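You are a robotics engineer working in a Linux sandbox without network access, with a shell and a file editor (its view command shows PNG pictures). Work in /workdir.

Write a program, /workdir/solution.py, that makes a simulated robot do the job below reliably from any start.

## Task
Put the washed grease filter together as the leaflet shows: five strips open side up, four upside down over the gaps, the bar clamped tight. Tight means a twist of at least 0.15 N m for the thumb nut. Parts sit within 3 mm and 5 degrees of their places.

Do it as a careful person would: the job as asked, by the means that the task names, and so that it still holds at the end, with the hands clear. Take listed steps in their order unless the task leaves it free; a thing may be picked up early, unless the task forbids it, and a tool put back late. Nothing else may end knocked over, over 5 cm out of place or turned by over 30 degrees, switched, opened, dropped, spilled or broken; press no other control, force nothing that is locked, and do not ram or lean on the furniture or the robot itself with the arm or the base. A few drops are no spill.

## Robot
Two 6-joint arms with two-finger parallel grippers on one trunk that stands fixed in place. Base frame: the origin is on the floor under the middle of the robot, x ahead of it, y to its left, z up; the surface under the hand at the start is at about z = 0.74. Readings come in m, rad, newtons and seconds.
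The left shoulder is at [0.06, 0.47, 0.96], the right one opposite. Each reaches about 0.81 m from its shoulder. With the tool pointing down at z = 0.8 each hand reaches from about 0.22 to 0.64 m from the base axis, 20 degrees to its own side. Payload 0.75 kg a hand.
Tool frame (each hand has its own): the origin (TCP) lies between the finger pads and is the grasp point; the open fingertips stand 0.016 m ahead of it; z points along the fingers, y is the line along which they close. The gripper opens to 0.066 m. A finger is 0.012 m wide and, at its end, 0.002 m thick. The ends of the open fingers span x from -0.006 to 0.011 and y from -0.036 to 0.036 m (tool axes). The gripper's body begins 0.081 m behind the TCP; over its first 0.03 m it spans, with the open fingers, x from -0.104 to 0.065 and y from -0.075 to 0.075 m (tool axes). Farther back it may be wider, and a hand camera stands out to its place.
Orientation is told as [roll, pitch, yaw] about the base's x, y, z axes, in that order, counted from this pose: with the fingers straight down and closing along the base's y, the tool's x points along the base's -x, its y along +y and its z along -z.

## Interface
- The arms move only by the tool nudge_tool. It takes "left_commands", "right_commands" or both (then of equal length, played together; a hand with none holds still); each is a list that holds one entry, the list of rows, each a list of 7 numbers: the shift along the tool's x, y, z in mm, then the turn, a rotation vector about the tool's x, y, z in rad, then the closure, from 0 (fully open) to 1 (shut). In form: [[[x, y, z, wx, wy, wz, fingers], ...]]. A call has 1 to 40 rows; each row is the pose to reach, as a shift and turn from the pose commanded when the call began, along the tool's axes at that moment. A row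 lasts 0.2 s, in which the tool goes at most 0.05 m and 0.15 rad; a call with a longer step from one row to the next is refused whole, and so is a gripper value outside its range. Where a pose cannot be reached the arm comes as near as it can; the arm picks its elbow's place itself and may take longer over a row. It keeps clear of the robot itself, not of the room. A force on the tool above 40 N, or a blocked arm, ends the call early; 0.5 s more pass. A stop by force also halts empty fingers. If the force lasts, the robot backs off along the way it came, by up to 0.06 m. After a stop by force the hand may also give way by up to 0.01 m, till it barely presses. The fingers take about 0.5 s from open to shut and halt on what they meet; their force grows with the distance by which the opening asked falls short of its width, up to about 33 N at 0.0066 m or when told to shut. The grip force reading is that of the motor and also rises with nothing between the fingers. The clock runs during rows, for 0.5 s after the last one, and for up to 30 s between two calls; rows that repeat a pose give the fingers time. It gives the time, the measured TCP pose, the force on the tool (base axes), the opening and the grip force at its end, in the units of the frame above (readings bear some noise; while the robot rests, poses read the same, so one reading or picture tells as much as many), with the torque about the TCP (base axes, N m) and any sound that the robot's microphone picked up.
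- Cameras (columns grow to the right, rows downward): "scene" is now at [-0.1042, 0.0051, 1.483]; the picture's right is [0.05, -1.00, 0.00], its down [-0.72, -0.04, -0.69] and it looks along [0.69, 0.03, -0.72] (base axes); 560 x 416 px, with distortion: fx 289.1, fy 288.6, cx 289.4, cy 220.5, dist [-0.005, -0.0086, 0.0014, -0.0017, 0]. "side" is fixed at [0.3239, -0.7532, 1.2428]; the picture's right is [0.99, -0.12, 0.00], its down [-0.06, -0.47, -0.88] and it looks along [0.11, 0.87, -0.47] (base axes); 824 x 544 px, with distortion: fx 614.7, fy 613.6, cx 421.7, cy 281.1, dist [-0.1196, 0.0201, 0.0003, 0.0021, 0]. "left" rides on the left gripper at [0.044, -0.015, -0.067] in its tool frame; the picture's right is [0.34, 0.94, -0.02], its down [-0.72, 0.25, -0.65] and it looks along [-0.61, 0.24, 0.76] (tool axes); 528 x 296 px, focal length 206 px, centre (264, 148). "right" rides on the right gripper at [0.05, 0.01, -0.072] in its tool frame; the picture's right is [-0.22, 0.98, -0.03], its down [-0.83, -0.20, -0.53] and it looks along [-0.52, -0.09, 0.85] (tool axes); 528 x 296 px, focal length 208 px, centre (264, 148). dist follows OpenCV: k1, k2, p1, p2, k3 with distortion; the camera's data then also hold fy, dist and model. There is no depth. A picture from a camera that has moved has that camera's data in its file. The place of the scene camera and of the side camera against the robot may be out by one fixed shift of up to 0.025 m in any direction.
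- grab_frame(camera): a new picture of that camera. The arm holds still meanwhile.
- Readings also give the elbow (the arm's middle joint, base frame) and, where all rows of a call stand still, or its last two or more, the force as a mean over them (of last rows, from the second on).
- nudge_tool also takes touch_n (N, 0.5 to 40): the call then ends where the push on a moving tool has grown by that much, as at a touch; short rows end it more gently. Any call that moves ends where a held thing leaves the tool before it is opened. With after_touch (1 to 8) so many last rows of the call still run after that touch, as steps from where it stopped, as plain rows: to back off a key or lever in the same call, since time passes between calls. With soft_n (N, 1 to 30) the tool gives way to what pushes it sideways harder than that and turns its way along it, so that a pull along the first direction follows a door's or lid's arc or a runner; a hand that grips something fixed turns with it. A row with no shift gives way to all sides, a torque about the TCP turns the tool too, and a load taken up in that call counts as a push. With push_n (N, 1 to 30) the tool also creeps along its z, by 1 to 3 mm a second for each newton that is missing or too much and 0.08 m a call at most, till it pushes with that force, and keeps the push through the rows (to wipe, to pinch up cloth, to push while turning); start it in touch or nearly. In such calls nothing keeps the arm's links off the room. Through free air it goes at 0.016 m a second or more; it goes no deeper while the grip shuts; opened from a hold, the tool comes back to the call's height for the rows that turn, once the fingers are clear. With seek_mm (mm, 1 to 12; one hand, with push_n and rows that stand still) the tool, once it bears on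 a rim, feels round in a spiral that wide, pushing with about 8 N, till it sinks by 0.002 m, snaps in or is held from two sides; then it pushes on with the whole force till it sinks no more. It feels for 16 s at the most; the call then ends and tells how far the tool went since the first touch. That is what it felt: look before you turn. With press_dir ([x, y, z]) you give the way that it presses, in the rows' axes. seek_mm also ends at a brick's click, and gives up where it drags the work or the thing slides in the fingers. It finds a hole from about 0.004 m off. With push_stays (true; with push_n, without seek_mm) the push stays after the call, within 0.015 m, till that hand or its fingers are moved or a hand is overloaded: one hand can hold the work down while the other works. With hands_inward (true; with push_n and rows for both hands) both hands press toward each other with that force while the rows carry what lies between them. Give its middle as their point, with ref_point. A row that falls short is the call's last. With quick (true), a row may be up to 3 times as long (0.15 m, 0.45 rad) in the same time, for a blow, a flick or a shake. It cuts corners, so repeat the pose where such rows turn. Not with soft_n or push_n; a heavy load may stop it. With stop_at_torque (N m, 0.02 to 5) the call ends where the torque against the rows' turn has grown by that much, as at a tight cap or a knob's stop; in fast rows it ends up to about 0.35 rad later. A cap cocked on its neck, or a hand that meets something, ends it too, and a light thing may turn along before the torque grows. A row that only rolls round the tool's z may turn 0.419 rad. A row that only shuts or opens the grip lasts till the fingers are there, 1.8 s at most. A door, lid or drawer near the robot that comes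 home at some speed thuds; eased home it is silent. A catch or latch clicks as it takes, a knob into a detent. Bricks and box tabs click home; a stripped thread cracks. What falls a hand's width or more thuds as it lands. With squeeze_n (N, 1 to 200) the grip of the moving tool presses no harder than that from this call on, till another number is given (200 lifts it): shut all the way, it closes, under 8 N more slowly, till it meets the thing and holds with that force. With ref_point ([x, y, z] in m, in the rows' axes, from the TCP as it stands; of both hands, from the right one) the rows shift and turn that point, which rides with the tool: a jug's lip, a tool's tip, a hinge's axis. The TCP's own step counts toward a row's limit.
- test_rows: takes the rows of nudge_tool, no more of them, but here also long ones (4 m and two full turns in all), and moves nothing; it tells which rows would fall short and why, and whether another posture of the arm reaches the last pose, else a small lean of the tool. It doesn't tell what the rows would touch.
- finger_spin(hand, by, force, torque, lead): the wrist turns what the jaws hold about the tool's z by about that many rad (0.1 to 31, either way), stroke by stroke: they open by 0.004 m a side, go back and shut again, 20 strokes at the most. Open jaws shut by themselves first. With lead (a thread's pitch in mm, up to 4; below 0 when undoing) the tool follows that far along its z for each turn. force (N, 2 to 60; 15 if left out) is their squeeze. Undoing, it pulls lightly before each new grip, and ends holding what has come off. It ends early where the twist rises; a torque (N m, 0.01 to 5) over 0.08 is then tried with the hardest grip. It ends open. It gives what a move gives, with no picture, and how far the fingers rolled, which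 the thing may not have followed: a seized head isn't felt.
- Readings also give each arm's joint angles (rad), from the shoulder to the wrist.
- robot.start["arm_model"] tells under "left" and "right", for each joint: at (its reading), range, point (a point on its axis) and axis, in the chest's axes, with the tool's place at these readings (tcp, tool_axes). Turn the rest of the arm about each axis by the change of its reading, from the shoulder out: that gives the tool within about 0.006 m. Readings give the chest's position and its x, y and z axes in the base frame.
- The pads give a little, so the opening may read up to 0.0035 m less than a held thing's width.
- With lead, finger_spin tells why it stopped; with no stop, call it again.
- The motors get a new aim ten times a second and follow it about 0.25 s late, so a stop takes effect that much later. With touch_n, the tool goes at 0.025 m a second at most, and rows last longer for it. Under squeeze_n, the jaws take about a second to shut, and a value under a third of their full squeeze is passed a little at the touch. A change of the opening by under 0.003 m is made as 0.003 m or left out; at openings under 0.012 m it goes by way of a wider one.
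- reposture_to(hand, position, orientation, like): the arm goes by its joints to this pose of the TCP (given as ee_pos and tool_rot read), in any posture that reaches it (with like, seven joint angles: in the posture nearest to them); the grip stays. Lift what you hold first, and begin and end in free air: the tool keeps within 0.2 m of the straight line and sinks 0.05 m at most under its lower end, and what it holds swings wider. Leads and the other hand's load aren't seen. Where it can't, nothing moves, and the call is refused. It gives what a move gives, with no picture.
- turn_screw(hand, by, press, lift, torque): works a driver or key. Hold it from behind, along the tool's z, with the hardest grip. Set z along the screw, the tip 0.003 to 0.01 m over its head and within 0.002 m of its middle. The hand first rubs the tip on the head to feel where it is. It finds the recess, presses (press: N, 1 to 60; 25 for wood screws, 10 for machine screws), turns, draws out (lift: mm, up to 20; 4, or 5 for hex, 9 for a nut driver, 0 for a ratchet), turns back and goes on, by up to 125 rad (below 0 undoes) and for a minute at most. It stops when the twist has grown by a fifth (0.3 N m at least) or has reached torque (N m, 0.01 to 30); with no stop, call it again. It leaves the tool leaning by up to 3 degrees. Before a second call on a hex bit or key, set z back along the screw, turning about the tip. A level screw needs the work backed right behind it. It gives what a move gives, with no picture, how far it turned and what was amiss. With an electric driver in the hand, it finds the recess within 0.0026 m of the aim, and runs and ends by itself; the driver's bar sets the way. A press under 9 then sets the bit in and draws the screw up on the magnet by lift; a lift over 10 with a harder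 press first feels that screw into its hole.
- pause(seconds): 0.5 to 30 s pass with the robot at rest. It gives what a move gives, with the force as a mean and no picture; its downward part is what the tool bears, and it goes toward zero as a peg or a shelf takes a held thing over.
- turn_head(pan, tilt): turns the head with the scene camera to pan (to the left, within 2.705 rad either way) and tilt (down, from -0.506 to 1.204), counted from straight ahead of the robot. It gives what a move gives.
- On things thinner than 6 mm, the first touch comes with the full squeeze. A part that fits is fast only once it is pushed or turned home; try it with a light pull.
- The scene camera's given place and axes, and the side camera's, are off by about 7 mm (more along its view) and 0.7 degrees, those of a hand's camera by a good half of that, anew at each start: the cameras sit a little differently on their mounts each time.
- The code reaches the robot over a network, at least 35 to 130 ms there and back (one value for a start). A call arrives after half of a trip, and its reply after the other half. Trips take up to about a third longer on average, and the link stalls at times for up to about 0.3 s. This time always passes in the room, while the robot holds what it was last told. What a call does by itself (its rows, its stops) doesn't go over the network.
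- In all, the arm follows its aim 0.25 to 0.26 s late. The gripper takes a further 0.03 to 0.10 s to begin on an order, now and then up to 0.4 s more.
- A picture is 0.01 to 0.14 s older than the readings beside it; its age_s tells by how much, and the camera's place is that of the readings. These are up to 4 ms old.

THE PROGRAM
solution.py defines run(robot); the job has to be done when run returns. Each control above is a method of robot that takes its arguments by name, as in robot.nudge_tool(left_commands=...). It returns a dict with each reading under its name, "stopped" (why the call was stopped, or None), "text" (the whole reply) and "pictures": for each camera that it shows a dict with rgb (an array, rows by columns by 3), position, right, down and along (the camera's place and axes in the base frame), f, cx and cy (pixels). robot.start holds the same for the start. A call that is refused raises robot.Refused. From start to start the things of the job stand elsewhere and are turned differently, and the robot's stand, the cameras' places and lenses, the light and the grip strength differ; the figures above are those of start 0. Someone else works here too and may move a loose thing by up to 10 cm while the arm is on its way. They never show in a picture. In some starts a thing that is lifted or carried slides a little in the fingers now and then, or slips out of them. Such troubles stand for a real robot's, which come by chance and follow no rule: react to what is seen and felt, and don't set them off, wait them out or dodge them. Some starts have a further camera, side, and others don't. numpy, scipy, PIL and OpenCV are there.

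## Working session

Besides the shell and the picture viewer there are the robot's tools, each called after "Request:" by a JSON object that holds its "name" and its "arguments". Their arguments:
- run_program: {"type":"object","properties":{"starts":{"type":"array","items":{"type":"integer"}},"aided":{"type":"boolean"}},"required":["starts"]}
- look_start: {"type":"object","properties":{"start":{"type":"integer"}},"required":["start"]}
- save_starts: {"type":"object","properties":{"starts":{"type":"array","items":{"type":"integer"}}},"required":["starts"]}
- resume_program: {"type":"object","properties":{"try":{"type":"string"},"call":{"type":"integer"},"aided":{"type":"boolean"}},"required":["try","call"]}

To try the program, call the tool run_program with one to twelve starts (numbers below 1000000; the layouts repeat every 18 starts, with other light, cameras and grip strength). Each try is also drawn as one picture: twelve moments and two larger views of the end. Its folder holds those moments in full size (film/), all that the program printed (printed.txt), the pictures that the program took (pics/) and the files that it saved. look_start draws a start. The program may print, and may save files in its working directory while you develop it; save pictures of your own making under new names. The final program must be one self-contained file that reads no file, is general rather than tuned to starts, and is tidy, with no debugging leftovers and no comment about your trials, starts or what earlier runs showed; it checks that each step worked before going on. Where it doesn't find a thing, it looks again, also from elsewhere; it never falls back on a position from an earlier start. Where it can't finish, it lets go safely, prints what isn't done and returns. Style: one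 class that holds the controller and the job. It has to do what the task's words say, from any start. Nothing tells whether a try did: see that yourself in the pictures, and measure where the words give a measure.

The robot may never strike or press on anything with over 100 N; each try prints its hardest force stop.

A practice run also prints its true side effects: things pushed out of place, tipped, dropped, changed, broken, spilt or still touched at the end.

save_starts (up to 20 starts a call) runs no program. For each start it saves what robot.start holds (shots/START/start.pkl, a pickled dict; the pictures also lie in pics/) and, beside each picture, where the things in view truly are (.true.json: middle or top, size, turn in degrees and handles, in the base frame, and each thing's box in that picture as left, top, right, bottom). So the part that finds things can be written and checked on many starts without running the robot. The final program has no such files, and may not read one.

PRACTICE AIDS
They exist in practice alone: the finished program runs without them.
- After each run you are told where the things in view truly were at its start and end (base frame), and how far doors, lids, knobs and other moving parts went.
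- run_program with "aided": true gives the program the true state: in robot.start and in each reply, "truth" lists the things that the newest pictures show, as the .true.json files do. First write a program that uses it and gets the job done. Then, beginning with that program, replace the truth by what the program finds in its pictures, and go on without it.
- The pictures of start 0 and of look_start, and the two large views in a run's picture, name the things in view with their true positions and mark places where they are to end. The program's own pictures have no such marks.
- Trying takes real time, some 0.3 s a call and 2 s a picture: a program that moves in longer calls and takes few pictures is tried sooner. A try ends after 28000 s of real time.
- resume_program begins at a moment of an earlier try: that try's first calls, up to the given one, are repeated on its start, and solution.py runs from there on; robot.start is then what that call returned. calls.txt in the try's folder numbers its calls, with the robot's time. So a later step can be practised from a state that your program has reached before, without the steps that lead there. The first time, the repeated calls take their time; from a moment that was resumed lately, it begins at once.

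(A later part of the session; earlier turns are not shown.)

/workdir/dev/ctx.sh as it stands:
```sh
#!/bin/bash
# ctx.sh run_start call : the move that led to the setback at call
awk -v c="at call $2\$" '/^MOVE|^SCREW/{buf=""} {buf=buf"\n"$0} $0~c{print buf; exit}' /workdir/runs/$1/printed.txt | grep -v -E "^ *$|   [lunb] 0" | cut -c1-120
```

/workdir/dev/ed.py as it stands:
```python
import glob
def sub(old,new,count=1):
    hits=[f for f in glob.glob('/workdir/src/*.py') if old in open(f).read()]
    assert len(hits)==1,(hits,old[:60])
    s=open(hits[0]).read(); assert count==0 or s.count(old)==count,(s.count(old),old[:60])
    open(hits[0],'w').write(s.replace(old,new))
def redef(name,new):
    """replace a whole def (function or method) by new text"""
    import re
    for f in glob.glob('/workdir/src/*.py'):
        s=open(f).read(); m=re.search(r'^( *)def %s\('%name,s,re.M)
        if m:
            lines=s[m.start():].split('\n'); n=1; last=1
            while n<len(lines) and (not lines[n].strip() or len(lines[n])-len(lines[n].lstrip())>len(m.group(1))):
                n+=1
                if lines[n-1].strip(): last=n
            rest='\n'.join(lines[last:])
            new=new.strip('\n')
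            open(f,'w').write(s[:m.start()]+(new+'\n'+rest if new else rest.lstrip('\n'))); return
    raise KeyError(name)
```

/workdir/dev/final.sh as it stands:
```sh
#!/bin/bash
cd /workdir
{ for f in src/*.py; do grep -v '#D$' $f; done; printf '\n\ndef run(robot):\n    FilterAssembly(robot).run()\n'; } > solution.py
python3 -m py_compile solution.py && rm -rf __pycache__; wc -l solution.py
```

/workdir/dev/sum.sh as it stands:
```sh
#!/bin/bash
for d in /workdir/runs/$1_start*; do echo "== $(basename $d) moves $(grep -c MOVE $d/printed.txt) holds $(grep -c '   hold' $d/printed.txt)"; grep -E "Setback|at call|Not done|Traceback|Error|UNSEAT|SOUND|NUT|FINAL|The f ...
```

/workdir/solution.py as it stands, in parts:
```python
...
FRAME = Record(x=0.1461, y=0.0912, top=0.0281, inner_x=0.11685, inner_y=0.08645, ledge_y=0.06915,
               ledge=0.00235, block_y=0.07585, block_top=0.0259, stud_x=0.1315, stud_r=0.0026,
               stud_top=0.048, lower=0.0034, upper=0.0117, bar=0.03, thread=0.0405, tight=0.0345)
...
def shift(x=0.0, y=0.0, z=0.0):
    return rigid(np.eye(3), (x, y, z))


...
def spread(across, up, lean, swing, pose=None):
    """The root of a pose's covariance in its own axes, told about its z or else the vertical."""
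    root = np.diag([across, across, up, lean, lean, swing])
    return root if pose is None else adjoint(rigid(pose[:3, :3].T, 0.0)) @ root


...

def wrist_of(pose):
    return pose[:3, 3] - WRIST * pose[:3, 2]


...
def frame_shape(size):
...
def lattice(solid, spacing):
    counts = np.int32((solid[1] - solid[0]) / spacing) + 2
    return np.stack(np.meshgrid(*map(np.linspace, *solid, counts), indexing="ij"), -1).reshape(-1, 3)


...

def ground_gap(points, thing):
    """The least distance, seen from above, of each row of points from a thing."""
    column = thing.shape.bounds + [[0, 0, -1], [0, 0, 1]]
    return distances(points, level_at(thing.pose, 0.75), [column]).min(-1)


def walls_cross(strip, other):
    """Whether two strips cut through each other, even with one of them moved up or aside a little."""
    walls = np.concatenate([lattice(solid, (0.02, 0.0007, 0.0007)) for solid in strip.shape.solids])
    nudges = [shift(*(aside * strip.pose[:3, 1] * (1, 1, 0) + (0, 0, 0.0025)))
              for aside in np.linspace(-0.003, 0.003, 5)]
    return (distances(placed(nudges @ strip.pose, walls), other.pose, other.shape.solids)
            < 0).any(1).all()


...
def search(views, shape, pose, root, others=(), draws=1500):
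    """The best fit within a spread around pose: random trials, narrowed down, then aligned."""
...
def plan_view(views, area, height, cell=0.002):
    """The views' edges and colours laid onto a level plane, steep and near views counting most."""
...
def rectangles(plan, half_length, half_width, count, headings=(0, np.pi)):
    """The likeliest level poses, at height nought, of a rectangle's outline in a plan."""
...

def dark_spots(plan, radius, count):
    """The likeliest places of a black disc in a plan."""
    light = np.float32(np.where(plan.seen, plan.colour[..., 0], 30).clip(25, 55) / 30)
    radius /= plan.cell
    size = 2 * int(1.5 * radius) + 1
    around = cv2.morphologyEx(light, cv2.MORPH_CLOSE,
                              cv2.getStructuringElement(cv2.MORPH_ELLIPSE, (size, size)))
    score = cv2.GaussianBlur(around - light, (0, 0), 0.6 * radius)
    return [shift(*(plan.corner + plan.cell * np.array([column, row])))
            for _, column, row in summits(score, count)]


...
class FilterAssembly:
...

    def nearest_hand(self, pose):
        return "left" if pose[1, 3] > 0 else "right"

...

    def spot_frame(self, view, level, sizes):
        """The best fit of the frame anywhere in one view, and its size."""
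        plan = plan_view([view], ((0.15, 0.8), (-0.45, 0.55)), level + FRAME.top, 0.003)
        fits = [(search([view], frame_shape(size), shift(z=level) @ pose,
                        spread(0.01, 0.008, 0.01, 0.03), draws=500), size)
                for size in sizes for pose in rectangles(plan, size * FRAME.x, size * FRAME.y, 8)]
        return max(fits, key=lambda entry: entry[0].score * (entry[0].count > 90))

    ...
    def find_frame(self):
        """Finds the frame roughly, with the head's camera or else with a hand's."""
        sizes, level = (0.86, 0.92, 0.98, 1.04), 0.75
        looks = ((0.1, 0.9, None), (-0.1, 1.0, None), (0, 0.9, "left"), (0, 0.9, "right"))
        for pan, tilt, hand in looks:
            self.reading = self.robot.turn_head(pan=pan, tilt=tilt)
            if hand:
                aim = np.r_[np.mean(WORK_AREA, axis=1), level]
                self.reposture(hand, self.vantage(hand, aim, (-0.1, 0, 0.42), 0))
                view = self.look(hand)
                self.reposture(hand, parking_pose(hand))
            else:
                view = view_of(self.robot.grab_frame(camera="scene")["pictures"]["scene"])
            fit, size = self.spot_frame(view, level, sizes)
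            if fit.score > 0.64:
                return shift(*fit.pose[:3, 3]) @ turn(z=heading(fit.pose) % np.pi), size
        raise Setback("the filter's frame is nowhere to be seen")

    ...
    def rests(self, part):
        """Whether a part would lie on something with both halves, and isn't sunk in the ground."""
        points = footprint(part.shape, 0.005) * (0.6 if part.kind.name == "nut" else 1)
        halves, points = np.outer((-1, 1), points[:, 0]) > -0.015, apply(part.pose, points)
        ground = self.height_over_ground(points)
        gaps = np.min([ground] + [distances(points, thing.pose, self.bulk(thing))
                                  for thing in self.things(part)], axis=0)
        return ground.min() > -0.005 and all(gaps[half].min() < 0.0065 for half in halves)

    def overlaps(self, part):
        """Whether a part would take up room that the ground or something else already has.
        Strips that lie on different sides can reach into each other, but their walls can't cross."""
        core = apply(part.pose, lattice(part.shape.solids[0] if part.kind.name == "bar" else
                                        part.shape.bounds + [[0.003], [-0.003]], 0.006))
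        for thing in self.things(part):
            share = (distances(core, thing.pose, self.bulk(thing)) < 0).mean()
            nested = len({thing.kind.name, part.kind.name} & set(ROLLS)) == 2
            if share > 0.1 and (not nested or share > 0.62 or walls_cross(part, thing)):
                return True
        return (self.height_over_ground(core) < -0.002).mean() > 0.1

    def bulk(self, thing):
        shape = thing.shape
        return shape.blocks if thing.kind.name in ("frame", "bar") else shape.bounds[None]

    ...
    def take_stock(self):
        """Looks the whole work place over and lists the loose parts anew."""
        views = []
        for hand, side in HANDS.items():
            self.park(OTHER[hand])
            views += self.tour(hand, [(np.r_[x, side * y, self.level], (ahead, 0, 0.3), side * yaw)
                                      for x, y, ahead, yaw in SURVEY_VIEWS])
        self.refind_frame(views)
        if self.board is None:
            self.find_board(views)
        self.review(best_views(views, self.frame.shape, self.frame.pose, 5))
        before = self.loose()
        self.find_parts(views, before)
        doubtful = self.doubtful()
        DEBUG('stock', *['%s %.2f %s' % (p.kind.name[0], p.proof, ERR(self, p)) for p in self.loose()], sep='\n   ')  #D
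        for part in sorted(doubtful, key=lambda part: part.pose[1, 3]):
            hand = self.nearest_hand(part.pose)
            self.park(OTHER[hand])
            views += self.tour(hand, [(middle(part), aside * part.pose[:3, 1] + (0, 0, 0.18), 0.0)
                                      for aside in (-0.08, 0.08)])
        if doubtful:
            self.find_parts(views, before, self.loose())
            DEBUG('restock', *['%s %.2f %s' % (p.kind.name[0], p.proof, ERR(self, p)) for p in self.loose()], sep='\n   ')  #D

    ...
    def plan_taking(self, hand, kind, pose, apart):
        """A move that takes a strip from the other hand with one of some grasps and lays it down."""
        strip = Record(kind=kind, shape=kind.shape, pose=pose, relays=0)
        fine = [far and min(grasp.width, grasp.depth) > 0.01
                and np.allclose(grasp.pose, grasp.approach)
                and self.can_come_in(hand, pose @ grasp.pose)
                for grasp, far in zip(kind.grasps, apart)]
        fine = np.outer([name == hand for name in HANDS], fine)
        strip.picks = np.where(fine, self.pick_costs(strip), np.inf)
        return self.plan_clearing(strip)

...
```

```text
truly, at the start (base frame, m): filter frame middle [0.516, 0.057, 0.765], turned -105.0 degrees; baffle strip middle [0.529, 0.238, 0.751], turned 81.0 degrees; baffle strip middle [0.54, 0.296, 0.751], turned 86.0 degrees; baffle strip middle [0.537, 0.347, 0.751], turned 81.0 degrees; baffle strip middle [0.52, 0.419, 0.751], turned 92.0 degrees; baffle strip middle [0.606, 0.477, 0.751], turned 17.0 degrees; baffle strip middle [0.513, -0.101, 0.751], turned -101.0 degrees; baffle strip middle [0.519, -0.159, 0.751], turned -98.0 degrees; baffle strip middle [0.482, -0.249, 0.751], turned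 -89.0 degrees; baffle strip middle [0.498, -0.31, 0.751], turned -100.0 degrees; clamp bar middle [0.4, 0.069, 0.756], turned 77.0 degrees; thumb nut middle [0.387, 0.442, 0.751], turned 5.0 degrees; thumb nut middle [0.341, 0.03, 0.751], turned -15.0 degrees; filter parts board middle [0.486, 0.069, 0.738], turned -93.0 degrees
truly, at the end (base frame, m): filter frame middle [0.512, 0.034, 0.765], turned -105.0 degrees; baffle strip middle [0.524, 0.077, 0.754], turned 74.0 degrees; baffle strip middle [0.513, 0.034, 0.754], turned 75.0 degrees; baffle strip middle [0.501, -0.01, 0.754], turned 74.0 degrees; baffle strip middle [0.536, 0.12, 0.754], turned 74.0 degrees; baffle strip middle [0.489, -0.053, 0.754], turned -105.0 degrees; baffle strip middle [0.531, 0.099, 0.761], turned 74.0 degrees; baffle strip middle [0.495, -0.03, 0.761], turned -105.0 degrees; baffle strip middle [0.507, 0.012, 0.761], turned -105.0 degrees; baffle strip middle [0.519, 0.057, 0.761], turned -105.0 degrees; clamp bar middle [0.512, 0.034, 0.782], turned 75.0 degrees; thumb nut middle [0.543, 0.148, 0.782], turned -62.0 degrees; thumb nut middle [0.48, -0.08, 0.782], turned -65.0 degrees
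                                                                                                                                                                                                                                                                                                                                                                                                                                                                                                                                                                                                                                                                                                                                                                                                                                                                                                                                                                                                                                                                                                                                                                                                                                                                                                                                                                                                                                                                                                                                                                                                                                                                                                                                                                                                                                                                                                                                                                                                                                                                                                                                                                                                                                                                                                                                                                                                                                                                                                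                                                   
calls 1125 rss 385 real 3063 cpu 288 robot 1717

start 54: the program ran to its end; ended at 1686 s after 1114 calls; force stops 0; side effects: none; picture: runs/038_start54/film.png
truly, at the start (base frame, m): filter frame middle [0.458, 0.046, 0.774], turned -82.0 degrees; baffle strip middle [0.463, 0.223, 0.76], turned -84.0 degrees; baffle strip middle [0.455, 0.276, 0.76], turned 96.0 degrees; baffle strip middle [0.466, 0.328, 0.76], turned 89.0 degrees; baffle strip middle [0.549, 0.415, 0.76], turned -161.0 degrees; baffle strip middle [0.473, 0.478, 0.757], turned -27.0 degrees; baffle strip middle [0.452, -0.143, 0.76], turned 91.0 degrees; baffle strip middle [0.451, -0.199, 0.76], turned 93.0 degrees; baffle strip middle [0.453, -0.247, 0.76], turned 91.0 degrees; baffle strip middle [0.463, -0.304, 0.76], turned 100.0 degrees; clamp bar middle [0.34, 0.198, 0.764], turned 80.0 degrees; thumb nut middle [0.305, 0.308, 0.76], turned 159.0 degrees; thumb nut middle [0.289, -0.217, 0.76], turned 142.0 degrees; filter parts board middle [0.43, 0.05, 0.746], turned -91.0 degrees; leaflet middle [0.741, 0.104, 0.873], turned -82.0 degrees
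truly, at the end (base frame, m): filter frame middle [0.464, -0.075, 0.774], turned -84.0 degrees; baffle strip middle [0.459, -0.031, 0.762], turned -84.0 degrees; baffle strip middle [0.464, -0.076, 0.762], turned 96.0 degrees; baffle strip middle [0.469, -0.12, 0.762], turned 96.0 degrees; baffle strip middle [0.454, 0.014, 0.762], turned 96.0 degrees; baffle strip middle [0.474, -0.165, 0.762], turned 96.0 degrees; baffle strip middle [0.471, -0.143, 0.77], turned 97.0 degrees; baffle strip middle [0.467, -0.098, 0.77], turned 96.0 degrees; baffle strip middle [0.461, -0.052, 0.77], turned 96.0 degrees; baffle strip middle [0.456, -0.008, 0.77], turned 96.0 degrees; clamp bar middle [0.463, -0.076, 0.791], turned 96.0 degrees; thumb nut middle [0.451, 0.042, 0.791], turned 106.0 degrees; thumb nut middle [0.477, -0.193, 0.791], turned 84.0 degrees
                                                                                                                                                                                                                                                                                                                                                                                                                                                                                                                                                                                                                                                                                                                                                                                                                                                                                                                                                                                                                                                                                                                                                                                                                                                                                                                                                                                                                                                                                                                                                                                              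                                                                                                                                                                                                                                                                                                                                                                                                                                                                                                                                                                                                                                                                                                                                                                                                                                                                                                                                                     
calls 1115 rss 367 real 2888 cpu 230 robot 1686

start 55: the program ran to its end; ended at 1913 s after 1243 calls; force stops 0; side effects: none; picture: runs/038_start55/film.png
truly, at the start (base frame, m): filter frame middle [0.503, -0.008, 0.765], turned -103.0 degrees; baffle strip middle [0.528, 0.161, 0.75], turned 77.0 degrees; baffle strip middle [0.539, 0.21, 0.75], turned 77.0 degrees; baffle strip middle [0.528, 0.266, 0.75], turned 75.0 degrees; baffle strip middle [0.57, 0.305, 0.75], turned 74.0 degrees; baffle strip middle [0.475, 0.374, 0.75], turned 87.0 degrees; baffle strip middle [0.45, -0.174, 0.75], turned 77.0 degrees; baffle strip middle [0.437, -0.229, 0.75], turned -110.0 degrees; baffle strip middle [0.424, -0.285, 0.75], turned 77.0 degrees; baffle strip middle [0.385, -0.338, 0.75], turned 90.0 degrees; clamp bar middle [0.352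, 0.026, 0.755], turned -107.0 degrees; thumb nut middle [0.382, 0.299, 0.75], turned -150.0 degrees; thumb nut middle [0.405, -0.403, 0.741], turned 11.0 degrees; filter parts board middle [0.462, 0.002, 0.736], turned -103.0 degrees; leaflet middle [0.736, -0.055, 0.863], turned -104.0 degrees
truly, at the end (base frame, m): filter frame middle [0.465, -0.029, 0.765], turned -106.0 degrees; baffle strip middle [0.465, -0.029, 0.753], turned 74.0 degrees; baffle strip middle [0.478, 0.017, 0.753], turned 74.0 degrees; baffle strip middle [0.491, 0.063, 0.753], turned 74.0 degrees; baffle strip middle [0.453, -0.076, 0.753], turned 74.0 degrees; baffle strip middle [0.44, -0.122, 0.753], turned 74.0 degrees; baffle strip middle [0.446, -0.099, 0.761], turned 74.0 degrees; baffle strip middle [0.459, -0.052, 0.761], turned 75.0 degrees; baffle strip middle [0.472, -0.006, 0.761], turned 74.0 degrees; baffle strip middle [0.484, 0.039, 0.761], turned 74.0 degrees; clamp bar middle [0.465, -0.028, 0.783], turned -106.0 degrees; thumb nut middle [0.499, 0.092, 0.783], turned 0.0 degrees; thumb nut middle [0.431, -0.15, 0.783], turned -88.0 degrees
                                                                                                                                                                                                                                                                                                                                                                                                                                                                                                                                                                                                                                                                                                                                                                                                                                                                                                                                                                                                                                                                                                                                                                                                                                                                                   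                                                                                                                                                                                                                                                                                                                                                                                                                                                                                                                                                                                                                                                                                                                                                                                                                                                                                                                                                                                                                                                                                                                                                                                                                                                                
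calls 1244 rss 410 real 3498 cpu 544 robot 1913

start 56: the program ran to its end; ended at 1863 s after 1236 calls; force stops 0; side effects: none; picture: runs/038_start56/film.png
truly, at the start (base frame, m): filter frame middle [0.475, 0.09, 0.769], turned -86.0 degrees; baffle strip middle [0.439, 0.268, 0.754], turned -90.0 degrees; baffle strip middle [0.298, 0.388, 0.754], turned 159.0 degrees; baffle strip middle [0.432, 0.354, 0.754], turned -80.0 degrees; baffle strip middle [0.44, 0.413, 0.754], turned 93.0 degrees; baffle strip middle [0.468, 0.488, 0.754], turned -72.0 degrees; baffle strip middle [0.479, -0.077, 0.754], turned -83.0 degrees; baffle strip middle [0.488, -0.142, 0.754], turned -86.0 degrees; baffle strip middle [0.487, -0.202, 0.754], turned -80.0 degrees; baffle strip middle [0.495, -0.261, 0.754], turned -84.0 degrees; clamp bar middle [0.349, 0.023, 0.759], turned -82.0 degrees; thumb nut middle [0.569, 0.279, 0.754], turned -172.0 degrees; thumb nut middle [0.379, -0.191, 0.754], turned 55.0 degrees; filter parts board middle [0.43, 0.087, 0.74], turned -87.0 degrees; leaflet middle [0.741, 0.161, 0.867], turned -78.0 degrees
truly, at the end (base frame, m): filter frame middle [0.5, 0.004, 0.769], turned -84.0 degrees; baffle strip middle [0.494, 0.053, 0.757], turned -84.0 degrees; baffle strip middle [0.49, 0.103, 0.757], turned 96.0 degrees; baffle strip middle [0.501, 0.004, 0.757], turned -84.0 degrees; baffle strip middle [0.506, -0.045, 0.757], turned 96.0 degrees; baffle strip middle [0.511, -0.095, 0.757], turned 96.0 degrees; baffle strip middle [0.497, 0.03, 0.765], turned -84.0 degrees; baffle strip middle [0.509, -0.068, 0.765], turned -84.0 degrees; baffle strip middle [0.502, -0.02, 0.765], turned -84.0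 degrees; baffle strip middle [0.492, 0.078, 0.765], turned -84.0 degrees; clamp bar middle [0.501, 0.004, 0.788], turned -84.0 degrees; thumb nut middle [0.486, 0.134, 0.788], turned -43.0 degrees; thumb nut middle [0.514, -0.125, 0.788], turned -159.0 degrees
                                                                                                                                                                                                                                                                                                                                                                                                                                                                                                                                                                                                                                                                                                                                                                                                                                                                                                                                                                                                                                                                                                                                                                                                                                                                                                                                                                                                                                                                                                                                                                                                                                                                                                                                                                                                                                                                                                                                                                                                                                                                                                                                                                                                                          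                                                                                                                                                                                                                                                                                                                         
calls 1237 rss 370 real 3155 cpu 231 robot 1863

start 57: the program ran to its end; ended at 1982 s after 1243 calls; force stops 0; side effects: none; picture: runs/038_start57/film.png
truly, at the start (base frame, m): filter frame middle [0.527, 0.021, 0.772], turned -98.0 degrees; baffle strip middle [0.546, 0.199, 0.758], turned 86.0 degrees; baffle strip middle [0.558, 0.246, 0.758], turned 83.0 degrees; baffle strip middle [0.417, 0.282, 0.758], turned -9.0 degrees; baffle strip middle [0.584, 0.341, 0.758], turned 135.0 degrees; baffle strip middle [0.519, 0.453, 0.754], turned 29.0 degrees; baffle strip middle [0.506, -0.133, 0.758], turned -100.0 degrees; baffle strip middle [0.49, -0.192, 0.758], turned -105.0 degrees; baffle strip middle [0.517, -0.252, 0.758], turned -97.0 degrees; baffle strip middle [0.468, -0.301, 0.758], turned -111.0 degrees; clamp bar middle [0.399, 0.029, 0.763], turned 84.0 degrees; thumb nut middle [0.365, 0.129, 0.758], turned 39.0 degrees; thumb nut middle [0.442, -0.37, 0.749], turned 139.0 degrees; filter parts board middle [0.504, 0.031, 0.744], turned -97.0 degrees
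truly, at the end (base frame, m): filter frame middle [0.475, -0.029, 0.772], turned -98.0 degrees; baffle strip middle [0.481, 0.015, 0.761], turned 83.0 degrees; baffle strip middle [0.487, 0.059, 0.761], turned 83.0 degrees; baffle strip middle [0.476, -0.029, 0.761], turned -97.0 degrees; baffle strip middle [0.47, -0.073, 0.761], turned 83.0 degrees; baffle strip middle [0.464, -0.116, 0.761], turned -97.0 degrees; baffle strip middle [0.479, -0.006, 0.768], turned -98.0 degrees; baffle strip middle [0.484, 0.038, 0.768], turned -98.0 degrees; baffle strip middle [0.466, -0.094, 0.768], turned -98.0 degrees; baffle strip middle [0.472, -0.049, 0.768], turned -97.0 degrees; clamp bar middle [0.476, -0.028, 0.788], turned -97.0 degrees; thumb nut middle [0.49, 0.087, 0.788], turned 3.0 degrees; thumb nut middle [0.46, -0.144, 0.788], turned 158.0 degrees
                                                                                                                                                                                                                                                                                                                                                                                                                                                                                                                                                                                                                                                                                                                                                                                                                                                                                                                                                                                                                                                                                                                                                                                                                                                                                                                                                                                                                                                                                                                                                                                         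                                                                                                                                                                                                                                                                                                                                                                                                                                                                                                                                                                                                                                                                                                                                                                                                                                                                                                                                                          
calls 1244 rss 349 real 3459 cpu 412 robot 1982

start 58: the program ran to its end; ended at 2157 s after 1389 calls; force stops 0; side effects: none; picture: runs/038_start58/film.png
truly, at the start (base frame, m): filter frame middle [0.451, 0.121, 0.781], turned -85.0 degrees; baffle strip middle [0.42, 0.296, 0.766], turned 99.0 degrees; baffle strip middle [0.399, 0.371, 0.766], turned 102.0 degrees; baffle strip middle [0.385, 0.425, 0.766], turned 93.0 degrees; baffle strip middle [0.232, 0.486, 0.766], turned -169.0 degrees; baffle strip middle [0.366, 0.501, 0.766], turned 106.0 degrees; baffle strip middle [0.472, -0.056, 0.766], turned 97.0 degrees; baffle strip middle [0.461, -0.123, 0.766], turned 95.0 degrees; baffle strip middle [0.481, -0.173, 0.766], turned 98.0 degrees; baffle strip middle [0.494, -0.241, 0.766], turned 109.0 degrees; clamp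 bar middle [0.313, 0.126, 0.771], turned 88.0 degrees; thumb nut middle [0.422, 0.56, 0.754], turned 107.0 degrees; thumb nut middle [0.307, -0.176, 0.766], turned -25.0 degrees; filter parts board middle [0.408, 0.122, 0.752], turned -82.0 degrees; leaflet middle [0.73, 0.097, 0.879], turned -87.0 degrees
truly, at the end (base frame, m): filter frame middle [0.435, -0.001, 0.781], turned -88.0 degrees; baffle strip middle [0.434, 0.047, 0.769], turned 92.0 degrees; baffle strip middle [0.435, -0.001, 0.769], turned 91.0 degrees; baffle strip middle [0.436, -0.049, 0.769], turned 91.0 degrees; baffle strip middle [0.433, 0.095, 0.769], turned 92.0 degrees; baffle strip middle [0.438, -0.098, 0.769], turned 92.0 degrees; baffle strip middle [0.433, 0.071, 0.777], turned -88.0 degrees; baffle strip middle [0.437, -0.074, 0.777], turned 91.0 degrees; baffle strip middle [0.435, -0.025, 0.777], turned 92.0 degrees; baffle strip middle [0.434, 0.023, 0.777], turned 92.0 degrees; clamp bar middle [0.435, -0.002, 0.799], turned 92.0 degrees; thumb nut middle [0.431, 0.126, 0.799], turned -118.0 degrees; thumb nut middle [0.438, -0.128, 0.799], turned 178.0 degrees
                                                                                                                                                                                                                                                                                                                                                                                                                                                                                                                                                                                                                                                                                                                                                                                                                                                                                                                                                                                                                                                                                                                                                                                                                                                                     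                                                                                                                                                                                                                                                                                                                                                                                                                                                                                                                                                                                                                                                                                                                                                                                                                                                                                                                                                                                                                                                                                                                                                                                                                                                                              
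calls 1390 rss 322 real 3473 cpu 420 robot 2157

start 59: the program ran to its end; ended at 1781 s after 1216 calls; force stops 0; side effects: none; picture: runs/038_start59/film.png
truly, at the start (base frame, m): filter frame middle [0.498, -0.045, 0.764], turned -95.0 degrees; baffle strip middle [0.505, 0.132, 0.75], turned 87.0 degrees; baffle strip middle [0.52, 0.185, 0.75], turned 82.0 degrees; baffle strip middle [0.525, 0.237, 0.75], turned 81.0 degrees; baffle strip middle [0.501, 0.304, 0.75], turned -91.0 degrees; baffle strip middle [0.493, 0.357, 0.75], turned -88.0 degrees; baffle strip middle [0.468, -0.206, 0.75], turned -101.0 degrees; baffle strip middle [0.501, -0.283, 0.75], turned -94.0 degrees; baffle strip middle [0.494, -0.346, 0.75], turned -102.0 degrees; baffle strip middle [0.458, -0.396, 0.75], turned -110.0 degrees; clamp bar middle [0.352, -0.033, 0.755], turned 100.0 degrees; thumb nut middle [0.391, 0.304, 0.75], turned 60.0 degrees; thumb nut middle [0.326, -0.395, 0.75], turned 109.0 degrees; filter parts board middle [0.466, -0.044, 0.736], turned -93.0 degrees
truly, at the end (base frame, m): filter frame middle [0.413, -0.067, 0.764], turned -98.0 degrees; baffle strip middle [0.42, -0.022, 0.753], turned 82.0 degrees; baffle strip middle [0.427, 0.023, 0.753], turned 82.0 degrees; baffle strip middle [0.414, -0.068, 0.753], turned 82.0 degrees; baffle strip middle [0.407, -0.113, 0.753], turned -99.0 degrees; baffle strip middle [0.4, -0.159, 0.753], turned 82.0 degrees; baffle strip middle [0.403, -0.135, 0.761], turned -98.0 degrees; baffle strip middle [0.41, -0.088, 0.761], turned -99.0 degrees; baffle strip middle [0.417, -0.044, 0.761], turned -99.0 degrees; baffle strip middle [0.423, 0.002, 0.761], turned -99.0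 degrees; clamp bar middle [0.414, -0.068, 0.782], turned -98.0 degrees; thumb nut middle [0.431, 0.053, 0.782], turned -165.0 degrees; thumb nut middle [0.396, -0.188, 0.782], turned -69.0 degrees
                                                                                                                                                                                                                                                                                                                                                                                                                                                                                                                                                                                                                                                                                                                                                                                                                                                                                                                                                                                                                                                                                                                                                                                                                                                                                                                                                                                                                                                                                                                                                                                                                                                                                                                                                                                                                                                                                                                                                                                                                                                                                                                                                                                                                                                                                          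                                                                                                                                                                                                                                                         
calls 1217 rss 373 real 2741 cpu 161 robot 1781
```

```bash
cd /workdir; bash dev/sum.sh 038 | sed -e 's/\[0\. \+\(0\. \+\)*/[/' | cut -c1-150
```

```text
== 038_start48 moves 20 holds 13
   UNSEATED 0.89 [-0.4 -2.4 -0.   5.4  0.5  7. ] TRUE [ 2.2 -0.9 20. ]
   UNSEATED 0.86 [-0.3 -3.3  0.2 -4.3 -0.3 -0.9] TRUE [ 2.2 -0.9 20. ]
   UNSEATED 0.94 [-0.3 -2.5 -0.1  6.4  0.   4.9] TRUE [ 2.5  0.1 20. ]
Setback: the bar isn't where it was @ 517
   NUT turns 6.6 proof 0.72 height -0.1 [0.02 0.02 0.   0.   0.   0.   0.   0.   0.2  0.4 ] TRUE [12.6 -1.5 42. ]
   NUT turns 6.4 proof 0.72 height 0.4 [0.25] TRUE [-11.5   0.6  42. ]
The filter is put together and both nuts are tight.
FINAL [ 0.4 -0.1 20. ] [-0.2 -0.4 20. ] [ 0.2 0.4 20. ] [ 0.5 1.2 20. ] [-0.1 1. 42. ] [ 0.6 -1.2 42. ] [-0.6 2.2 42. ] twists [0.4  0.25]
== 038_start49 moves 20 holds 17
Setback: the upper strip isn't seen in the hand @ 304
   NUT turns 6.2 proof 0.67 height -1.0 [0.01 0.   0.   0.03 0.03 0.   0.36] TRUE [ 6.3 -1.  41. ]
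   NUT turns 6.2 proof 0.68 height -0.7 [0.26] TRUE [-4.4 -5.7 41. ]
The filter is put together and both nuts are tight.
FINAL [-2.1 -0.4 19. ] [-0.1 0.4 19. ] [-0.8 -0.7 19. ] [-0.8 -0.4 19. ] [-0.3 1. 41. ] [-1.5 0.9 41. ] [ 0.2 -0.2 41. ] twists [0.36 0.26]
== 038_start50 moves 17 holds 14
   UNSEATED 0.88 [-0.8 -2.2 -0.6  5.1  0.7  1.8] TRUE [ 1.8 -1.  20. ]
Setback: the right hand's fingers didn't get down round the part @ 342
Setback: the left hand's fingers didn't get down round the part @ 437
   NUT turns 5.2 proof 0.64 height -1.2 [0.24] TRUE [ 8.3 -3.9 42. ]
   NUT turns 5.3 proof 0.66 height -0.5 [0.04 0.   0.   0.   0.   0.   0.14 0.26] TRUE [-5.3 -3.  42. ]
The filter is put together and both nuts are tight.
FINAL [-1.2 -0.2 20. ] [-1.4 -0.4 20. ] [ 0.4 0.4 20. ] [ 0.2 1.2 20. ] [-1. 1. 42.] [-0.7 -0.1 42. ] [ 0.7 0.1 42. ] twists [0.24 0.26]
== 038_start51 moves 17 holds 13
   UNSEATED 0.92 [-0.1 -2.2 -0.2  6.7  0.5  6.1] TRUE [ 2.4  0.1 21. ]
   NUT turns 6.2 proof 0.69 height -0.7 [0.26] TRUE [ 6.8 -0.5 44. ]
   NUT turns 6.3 proof 0.68 height -1.0 [0.02 0.38] TRUE [-8.3 -5.5 44. ]
The filter is put together and both nuts are tight.
FINAL [ 0.1 1.5 21. ] [ 0.4 -0.5 21. ] [ 0.6 0.6 21. ] [ 0.9 -1.4 21. ] [ 1.  0.1 44. ] [ 0.5 2.1 44. ] [ 0.5 -1. 44. ] twists [0.26 0.38]
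== 038_start52 moves 19 holds 13
   UNSEATED 0.88 [-0.6 -2.8 -0.3  4.7 -1.3  0.9] TRUE [ 2.6 -1.4 19. ]
   UNSEATED 0.88 [-0.6 -2.6 -0.2  5.5  0.6  2.4] TRUE [ 2.9 -0.4 19. ]
   UNSEATED 0.89 [-0.1 -2.2  0.   4.5  0.1  3.1] TRUE [ 2.1 -0.2 19. ]
   NUT turns 5.7 proof 0.68 height -0.8 [0.02 0.   0.   0.   0.   0.   0.   0.25] TRUE [ 10.  -12.3  40. ]
   NUT turns 5.7 proof 0.71 height 0.1 [0.25] TRUE [-15.1  -5.1  40. ]
The filter is put together and both nuts are tight.
FINAL [ 0.3 -1.6 19. ] [ 0.8 -0.6 19. ] [ 0.1 -0.5 19. ] [-0.5 0.6 19. ] [ 0.8 -1.1 40. ] [-0.1 -1.7 40. ] [ 0.1 1.7 40. ] twists [0.25 0.25]
== 038_start53 moves 20 holds 13
   UNSEATED 0.88 [-0.8  2.1 -0.6 -5.8 -0.7  0.5] TRUE [-1.9  0.7 18. ]
   UNSEATED 0.90 [-0.2 -2.6 -0.1  5.2  1.1  1. ] TRUE [ 2.8  0.2 18. ]
   NUT turns 5.1 proof 0.68 height -0.4 [0.01 0.   0.   0.   0.02 0.22 0.39] TRUE [ 8.7 -7.  39. ]
   NUT turns 5.1 proof 0.67 height -0.6 [0.23 0.22 0.32] TRUE [-4.9 -2.4 39. ]
The filter is put together and both nuts are tight.
FINAL [ 1. -1. 18.] [-0.1 -1.2 18. ] [ 1.6 -0.5 18. ] [ 0.5 -0.6 18. ] [ 0. 0. 39.] [-0.6 -0.2 39. ] [ 0.3 1.2 39. ] twists [0.39 0.32]
== 038_start54 moves 17 holds 13
   UNSEATED 0.92 [-0.1 -2.5 -0.3  2.9 -0.7  0.5] TRUE [ 2.8  0.3 18. ]
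   UNSEATED 0.92 [-0.7 -2.4 -0.1  4.  -0.5  2.9] TRUE [ 2.1 -0.7 18. ]
   UNSEATED 0.88 [ 0.  -2.3  0.2  3.1 -0.2 -0.3] TRUE [ 2.3 -1.4 18. ]
   NUT turns 6.0 proof 0.65 height -0.7 [0.25] TRUE [ 7.  -5.8 39. ]
   NUT turns 6.1 proof 0.68 height -0.4 [0.21 0.29] TRUE [-12.6  -9.4  39. ]
The filter is put together and both nuts are tight.
FINAL [-0.9 1. 18. ] [-0.7 -0.3 18. ] [ 0.7 0.3 18. ] [ 0.1 0.1 18. ] [-0.9 1.1 39. ] [-0.5 0.9 39. ] [-0.5 -0.7 39. ] twists [0.25 0.29]
== 038_start55 moves 22 holds 14
Setback: the right arm stopped short: stopped in row 7 (right hand): the held thing left the tool @ 394
   UNSEATED 0.90 [-0.4 -2.1 -0.2  8.1  2.   1.2] TRUE [ 1.6 -0.3 19. ]
   UNSEATED 0.90 [-0.3 -2.8 -0.2  8.1  2.2  0.3] TRUE [ 2.6  0.2 19. ]
   NUT turns 5.5 proof 0.68 height -0.3 [0.03 0.   0.   0.   0.28] TRUE [ 5.8 -4.4 41. ]
   NUT turns 5.5 proof 0.64 height -0.9 [0.02 0.   0.   0.   0.   0.   0.27] TRUE [-6.  -9.1 41. ]
The filter is put together and both nuts are tight.
FINAL [-0.8 -0.5 19. ] [ 0.2 -0.4 19. ] [ 0.1 -0.6 19. ] [-1.2 -0. 19. ] [ 1.  0.3 41. ] [ 0.1 0.2 41. ] [-0.1 -0.2 41. ] twists [0.28 0.27]
== 038_start56 moves 18 holds 16
   UNSEATED 0.93 [-0.3 -3.2 -0.3  4.   1.7 -1.4] TRUE [ 2.7  0.5 20. ]
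   UNSEATED 0.91 [ 0.1 -3.  -0.6  3.9  1.1  0.1] TRUE [ 2.5  1.  20. ]
   UNSEATED 0.90 [-0.3  2.6 -0.2 -7.   1.8 -7.3] TRUE [-2. -1. 20.]
   NUT turns 6.6 proof 0.65 height -1.3 [0.32] TRUE [10.9 -8.4 43. ]
   NUT turns 6.6 proof 0.68 height -1.0 [0.24] TRUE [-5.4 -2.9 43. ]
The filter is put together and both nuts are tight.
FINAL [ 1.5 -0.9 20. ] [ 0.6 0.7 20. ] [ 1.5 0.1 20. ] [ 0.4 -0.3 20. ] [-0.1 -1. 43. ] [ 0.1 0.5 43. ] [ 0.9 -0.6 43. ] twists [0.32 0.24]
== 038_start57 moves 21 holds 20
Setback: the lower strip isn't where it was @ 126
   UNSEATED 0.88 [-0.6  2.  -0.8 -6.   0.4  3.6] TRUE [-2.7 -1.1 18. ]
   UNSEATED 0.85 [ 0.4 -2.6 -0.   7.1  1.1  2.6] TRUE [ 2.6  0.9 18. ]
   NUT turns 5.1 proof 0.65 height -0.6 [0.29] TRUE [-8.2 -7.1 38. ]
   NUT turns 5.1 proof 0.65 height 0.0 [0.24] TRUE [11.1 -7.3 38. ]
The filter is put together and both nuts are tight.
FINAL [ 0.6 0.1 18. ] [ 1.9 0.3 18. ] [ 1.3 -0.8 18. ] [ 1.4 0.2 18. ] [ 1.1 -0.9 38. ] [ 0.2 -0.7 38. ] [ 0.8 0.9 38. ] twists [0.24 0.29]
== 038_start58 moves 21 holds 15
Setback: the left arm stopped short: stopped in row 5 (left hand): the held thing left the tool @ 218
Setback: the right arm stopped short: stopped in row 11 (right hand): the held thing left the tool @ 354
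   UNSEATED 0.80 [-0.7  2.3 -0.1 -5.3 -0.   4.1] TRUE [-2.  -1.3 19. ]
   UNSEATED 0.88 [-0.8 -2.4 -0.3  4.9  0.  -3. ] TRUE [ 2.8 -0.7 19. ]
   UNSEATED 0.87 [-0.2 -2.2 -0.3  4.7  0.3  5.6] TRUE [ 2.1  0.3 19. ]
   UNSEATED 0.85 [-0.3 -2.2 -0.2  1.4 -0.   6.9] TRUE [ 1.9 -0.5 19. ]
   NUT turns 6.4 proof 0.67 height -0.3 [0.02 0.   0.   0.   0.   0.   0.25] TRUE [ 5.6 -3.6 41. ]
   NUT turns 6.4 proof 0.70 height -0.1 [0.25] TRUE [-8.4 -6.8 41. ]
The filter is put together and both nuts are tight.
FINAL [-1. -0.3 19. ] [ 0.  0.6 19. ] [ 0.  0.4 19. ] [ 0.  0.3 19. ] [-1. 0. 41.] [-0.8 0. 41. ] [ 0.8 1. 41. ] twists [0.25 0.25]
== 038_start59 moves 17 holds 14
   UNSEATED 0.88 [-0.1 -2.4 -0.4  7.4 -0.1 -4.9] TRUE [ 2.1 -0.  19. ]
Setback: the upper strip isn't where it was @ 430
   NUT turns 6.5 proof 0.68 height -0.4 [0.26] TRUE [ 7.4 -4.9 40. ]
   NUT turns 6.5 proof 0.67 height 0.1 [0.02 0.   0.   0.   0.   0.   0.   0.   0.27] TRUE [-12.2  -6.1  40. ]
The filter is put together and both nuts are tight.
FINAL [ 0.6 -0.7 19. ] [ 1.9 -0.3 19. ] [ 0.2 -0.4 19. ] [ 0.4 0.8 19. ] [-0.8 -1.1 40. ] [-0.7 -2. 40. ] [-0.1 0.8 40. ] twists [0.26 0.27]
```

```bash
cd /workdir/dev && python3 - <<'E'
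from ed import *
sub('''    return np.stack(np.meshgrid(*map(np.linspace, *solid, counts), indexing="ij"), -1).reshape(-1, 3)''',
'''    axes = np.meshgrid(*map(np.linspace, *solid, counts), indexing="ij")
    return np.stack(axes, -1).reshape(-1, 3)''')
sub('Whether two strips cut through each other, even with one of them moved up or aside a little.','Whether two strips cut through each other, even with one moved up or aside a little.')
sub("Strips that lie on different sides can reach into each other, but their walls can't cross.","Strips that lie on different sides may nest, but their walls can't cross.")
sub("A move that takes a strip from the other hand with one of some grasps and lays it down.","A move that takes a strip from the other hand, well apart from it, and lays it down.")
redef('nearest_hand','')
sub('''def wrist_of(pose):''','''def nearest_hand(pose):
    return "left" if pose[1, 3] > 0 else "right"


def wrist_of(pose):''')
redef('bulk','')
sub('''def ground_gap(points, thing):''','''def bulk(thing):
    """The boxes that a thing fills, with a strip's channel counted as filled."""
    return thing.shape.blocks if thing.kind.name in ("frame", "bar") else thing.shape.bounds[None]


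def ground_gap(points, thing):''')
redef('spot_frame','')
sub('''def dark_spots(plan''','''def spot_frame(view, level, sizes):
    """The best fit of the frame anywhere in one view, and its size."""
    plan = plan_view([view], ((0.15, 0.8), (-0.45, 0.55)), level + FRAME.top, 0.003)
    fits = [(search([view], frame_shape(size), shift(z=level) @ pose,
                    spread(0.01, 0.008, 0.01, 0.03), draws=500), size)
            for size in sizes for pose in rectangles(plan, size * FRAME.x, size * FRAME.y, 8)]
    return max(fits, key=lambda entry: entry[0].score * (entry[0].count > 90))


def dark_spots(plan''')
E
cd ..; sed -i 's/self\.nearest_hand(/nearest_hand(/; s/self\.bulk(/bulk(/; s/self\.spot_frame(/spot_frame(/' src/*.py; bash dev/final.sh && python3 dev/lint.py | grep -v "^kw"; awk 'length>100 {print FNR": "$0}' solution.py; grep -n -E "DEBUG|TRUE|ERR|SAVE|DUMP|truth|\.log|note|open\(" solution.py; for c in "038_start48 517" "038_start49 304" "038_start50 342" "038_start50 437" "038_start57 126" "038_start59 430"; do bash dev/ctx.sh $c; done
```

```text
2185 solution.py
unused def __init__
712:    proof = np.exp(np.average(np.log(clearness), weights=counts / (counts + 12)))
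1018:                    rows.append(miss * np.sqrt(np.log1p(miss @ miss / 16) * 16 / (miss @ miss)))
MOVE bar left cost 0.9 lean 0.32 [ 0.  0. 10.] seat 0 call 513
   found err [-18.1  43.4   0.4] tilt 0/0 0.45 0.22 moved 3.2
Setback: the bar isn't where it was
   at call 517
MOVE upper strip right cost 0.8 lean 0.00 [0. 0. 5.] [ 0.29 -0.29] call 291
   found err [-3.4 -1.9  3. ] tilt 7/180 0.68 0.62 moved 5.2
   settle 1 [ 0.6 -0.3 -0.4]
   down [-0.4  1.7 -0.7]
   gap 30.2 of 30.5 33.7
   hold 0.39 [ 1.9  0.1  5.7  4.  69.8  3.5] err [-8.4 62.   0.9] tilt 4/174
Setback: the upper strip isn't seen in the hand
   at call 304
MOVE upper strip right cost 1.6 lean 0.00 [-30.   0.   5.] [ 0.28 -0.16] call 328
   found err [-0.4  0.7 -0.9] tilt 0/180 0.94 0.84 moved 0.6
   settle 5 [-1.3  1.9 -2.9]
   down [0.2 2.5 4.1]
Setback: the right hand's fingers didn't get down round the part
   at call 342
MOVE upper strip left cost 1.9 lean 0.32 [30.  0.  5.] seat -25 call 429
   found err [-1.   0.7 -2.1] tilt 0/180 0.87 0.78 moved 2.6
   settle 2 [ 0.5  0.6 -3. ]
   down [ 0.8 -1.8  4.2]
Setback: the left hand's fingers didn't get down round the part
   at call 437
MOVE lower strip left cost 0.7 lean -0.32 [ 0. -0.  3.] seat 44 call 122
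   found err [  4.4  -3.4 -12.5] tilt 0/0 0.58 0.54 moved 13.0
Setback: the lower strip isn't where it was
   at call 126
MOVE upper strip right cost 0.2 lean -0.16 [ 0. -0.  4.] seat 69 call 426
   found err [-3.4 -0.8 -0.7] tilt 0/180 0.61 0.24 moved 0.8
Setback: the upper strip isn't where it was
   at call 430
```

```bash
cd /workdir && cp solution.py dev/sol_039.py && rm -rf /tmp/src_bak8 && cp -r src /tmp/src_bak8 && tail -5 solution.py
```

```text
            print("The filter is put together and both nuts are tight.")


def run(robot):
    FilterAssembly(robot).run()
```

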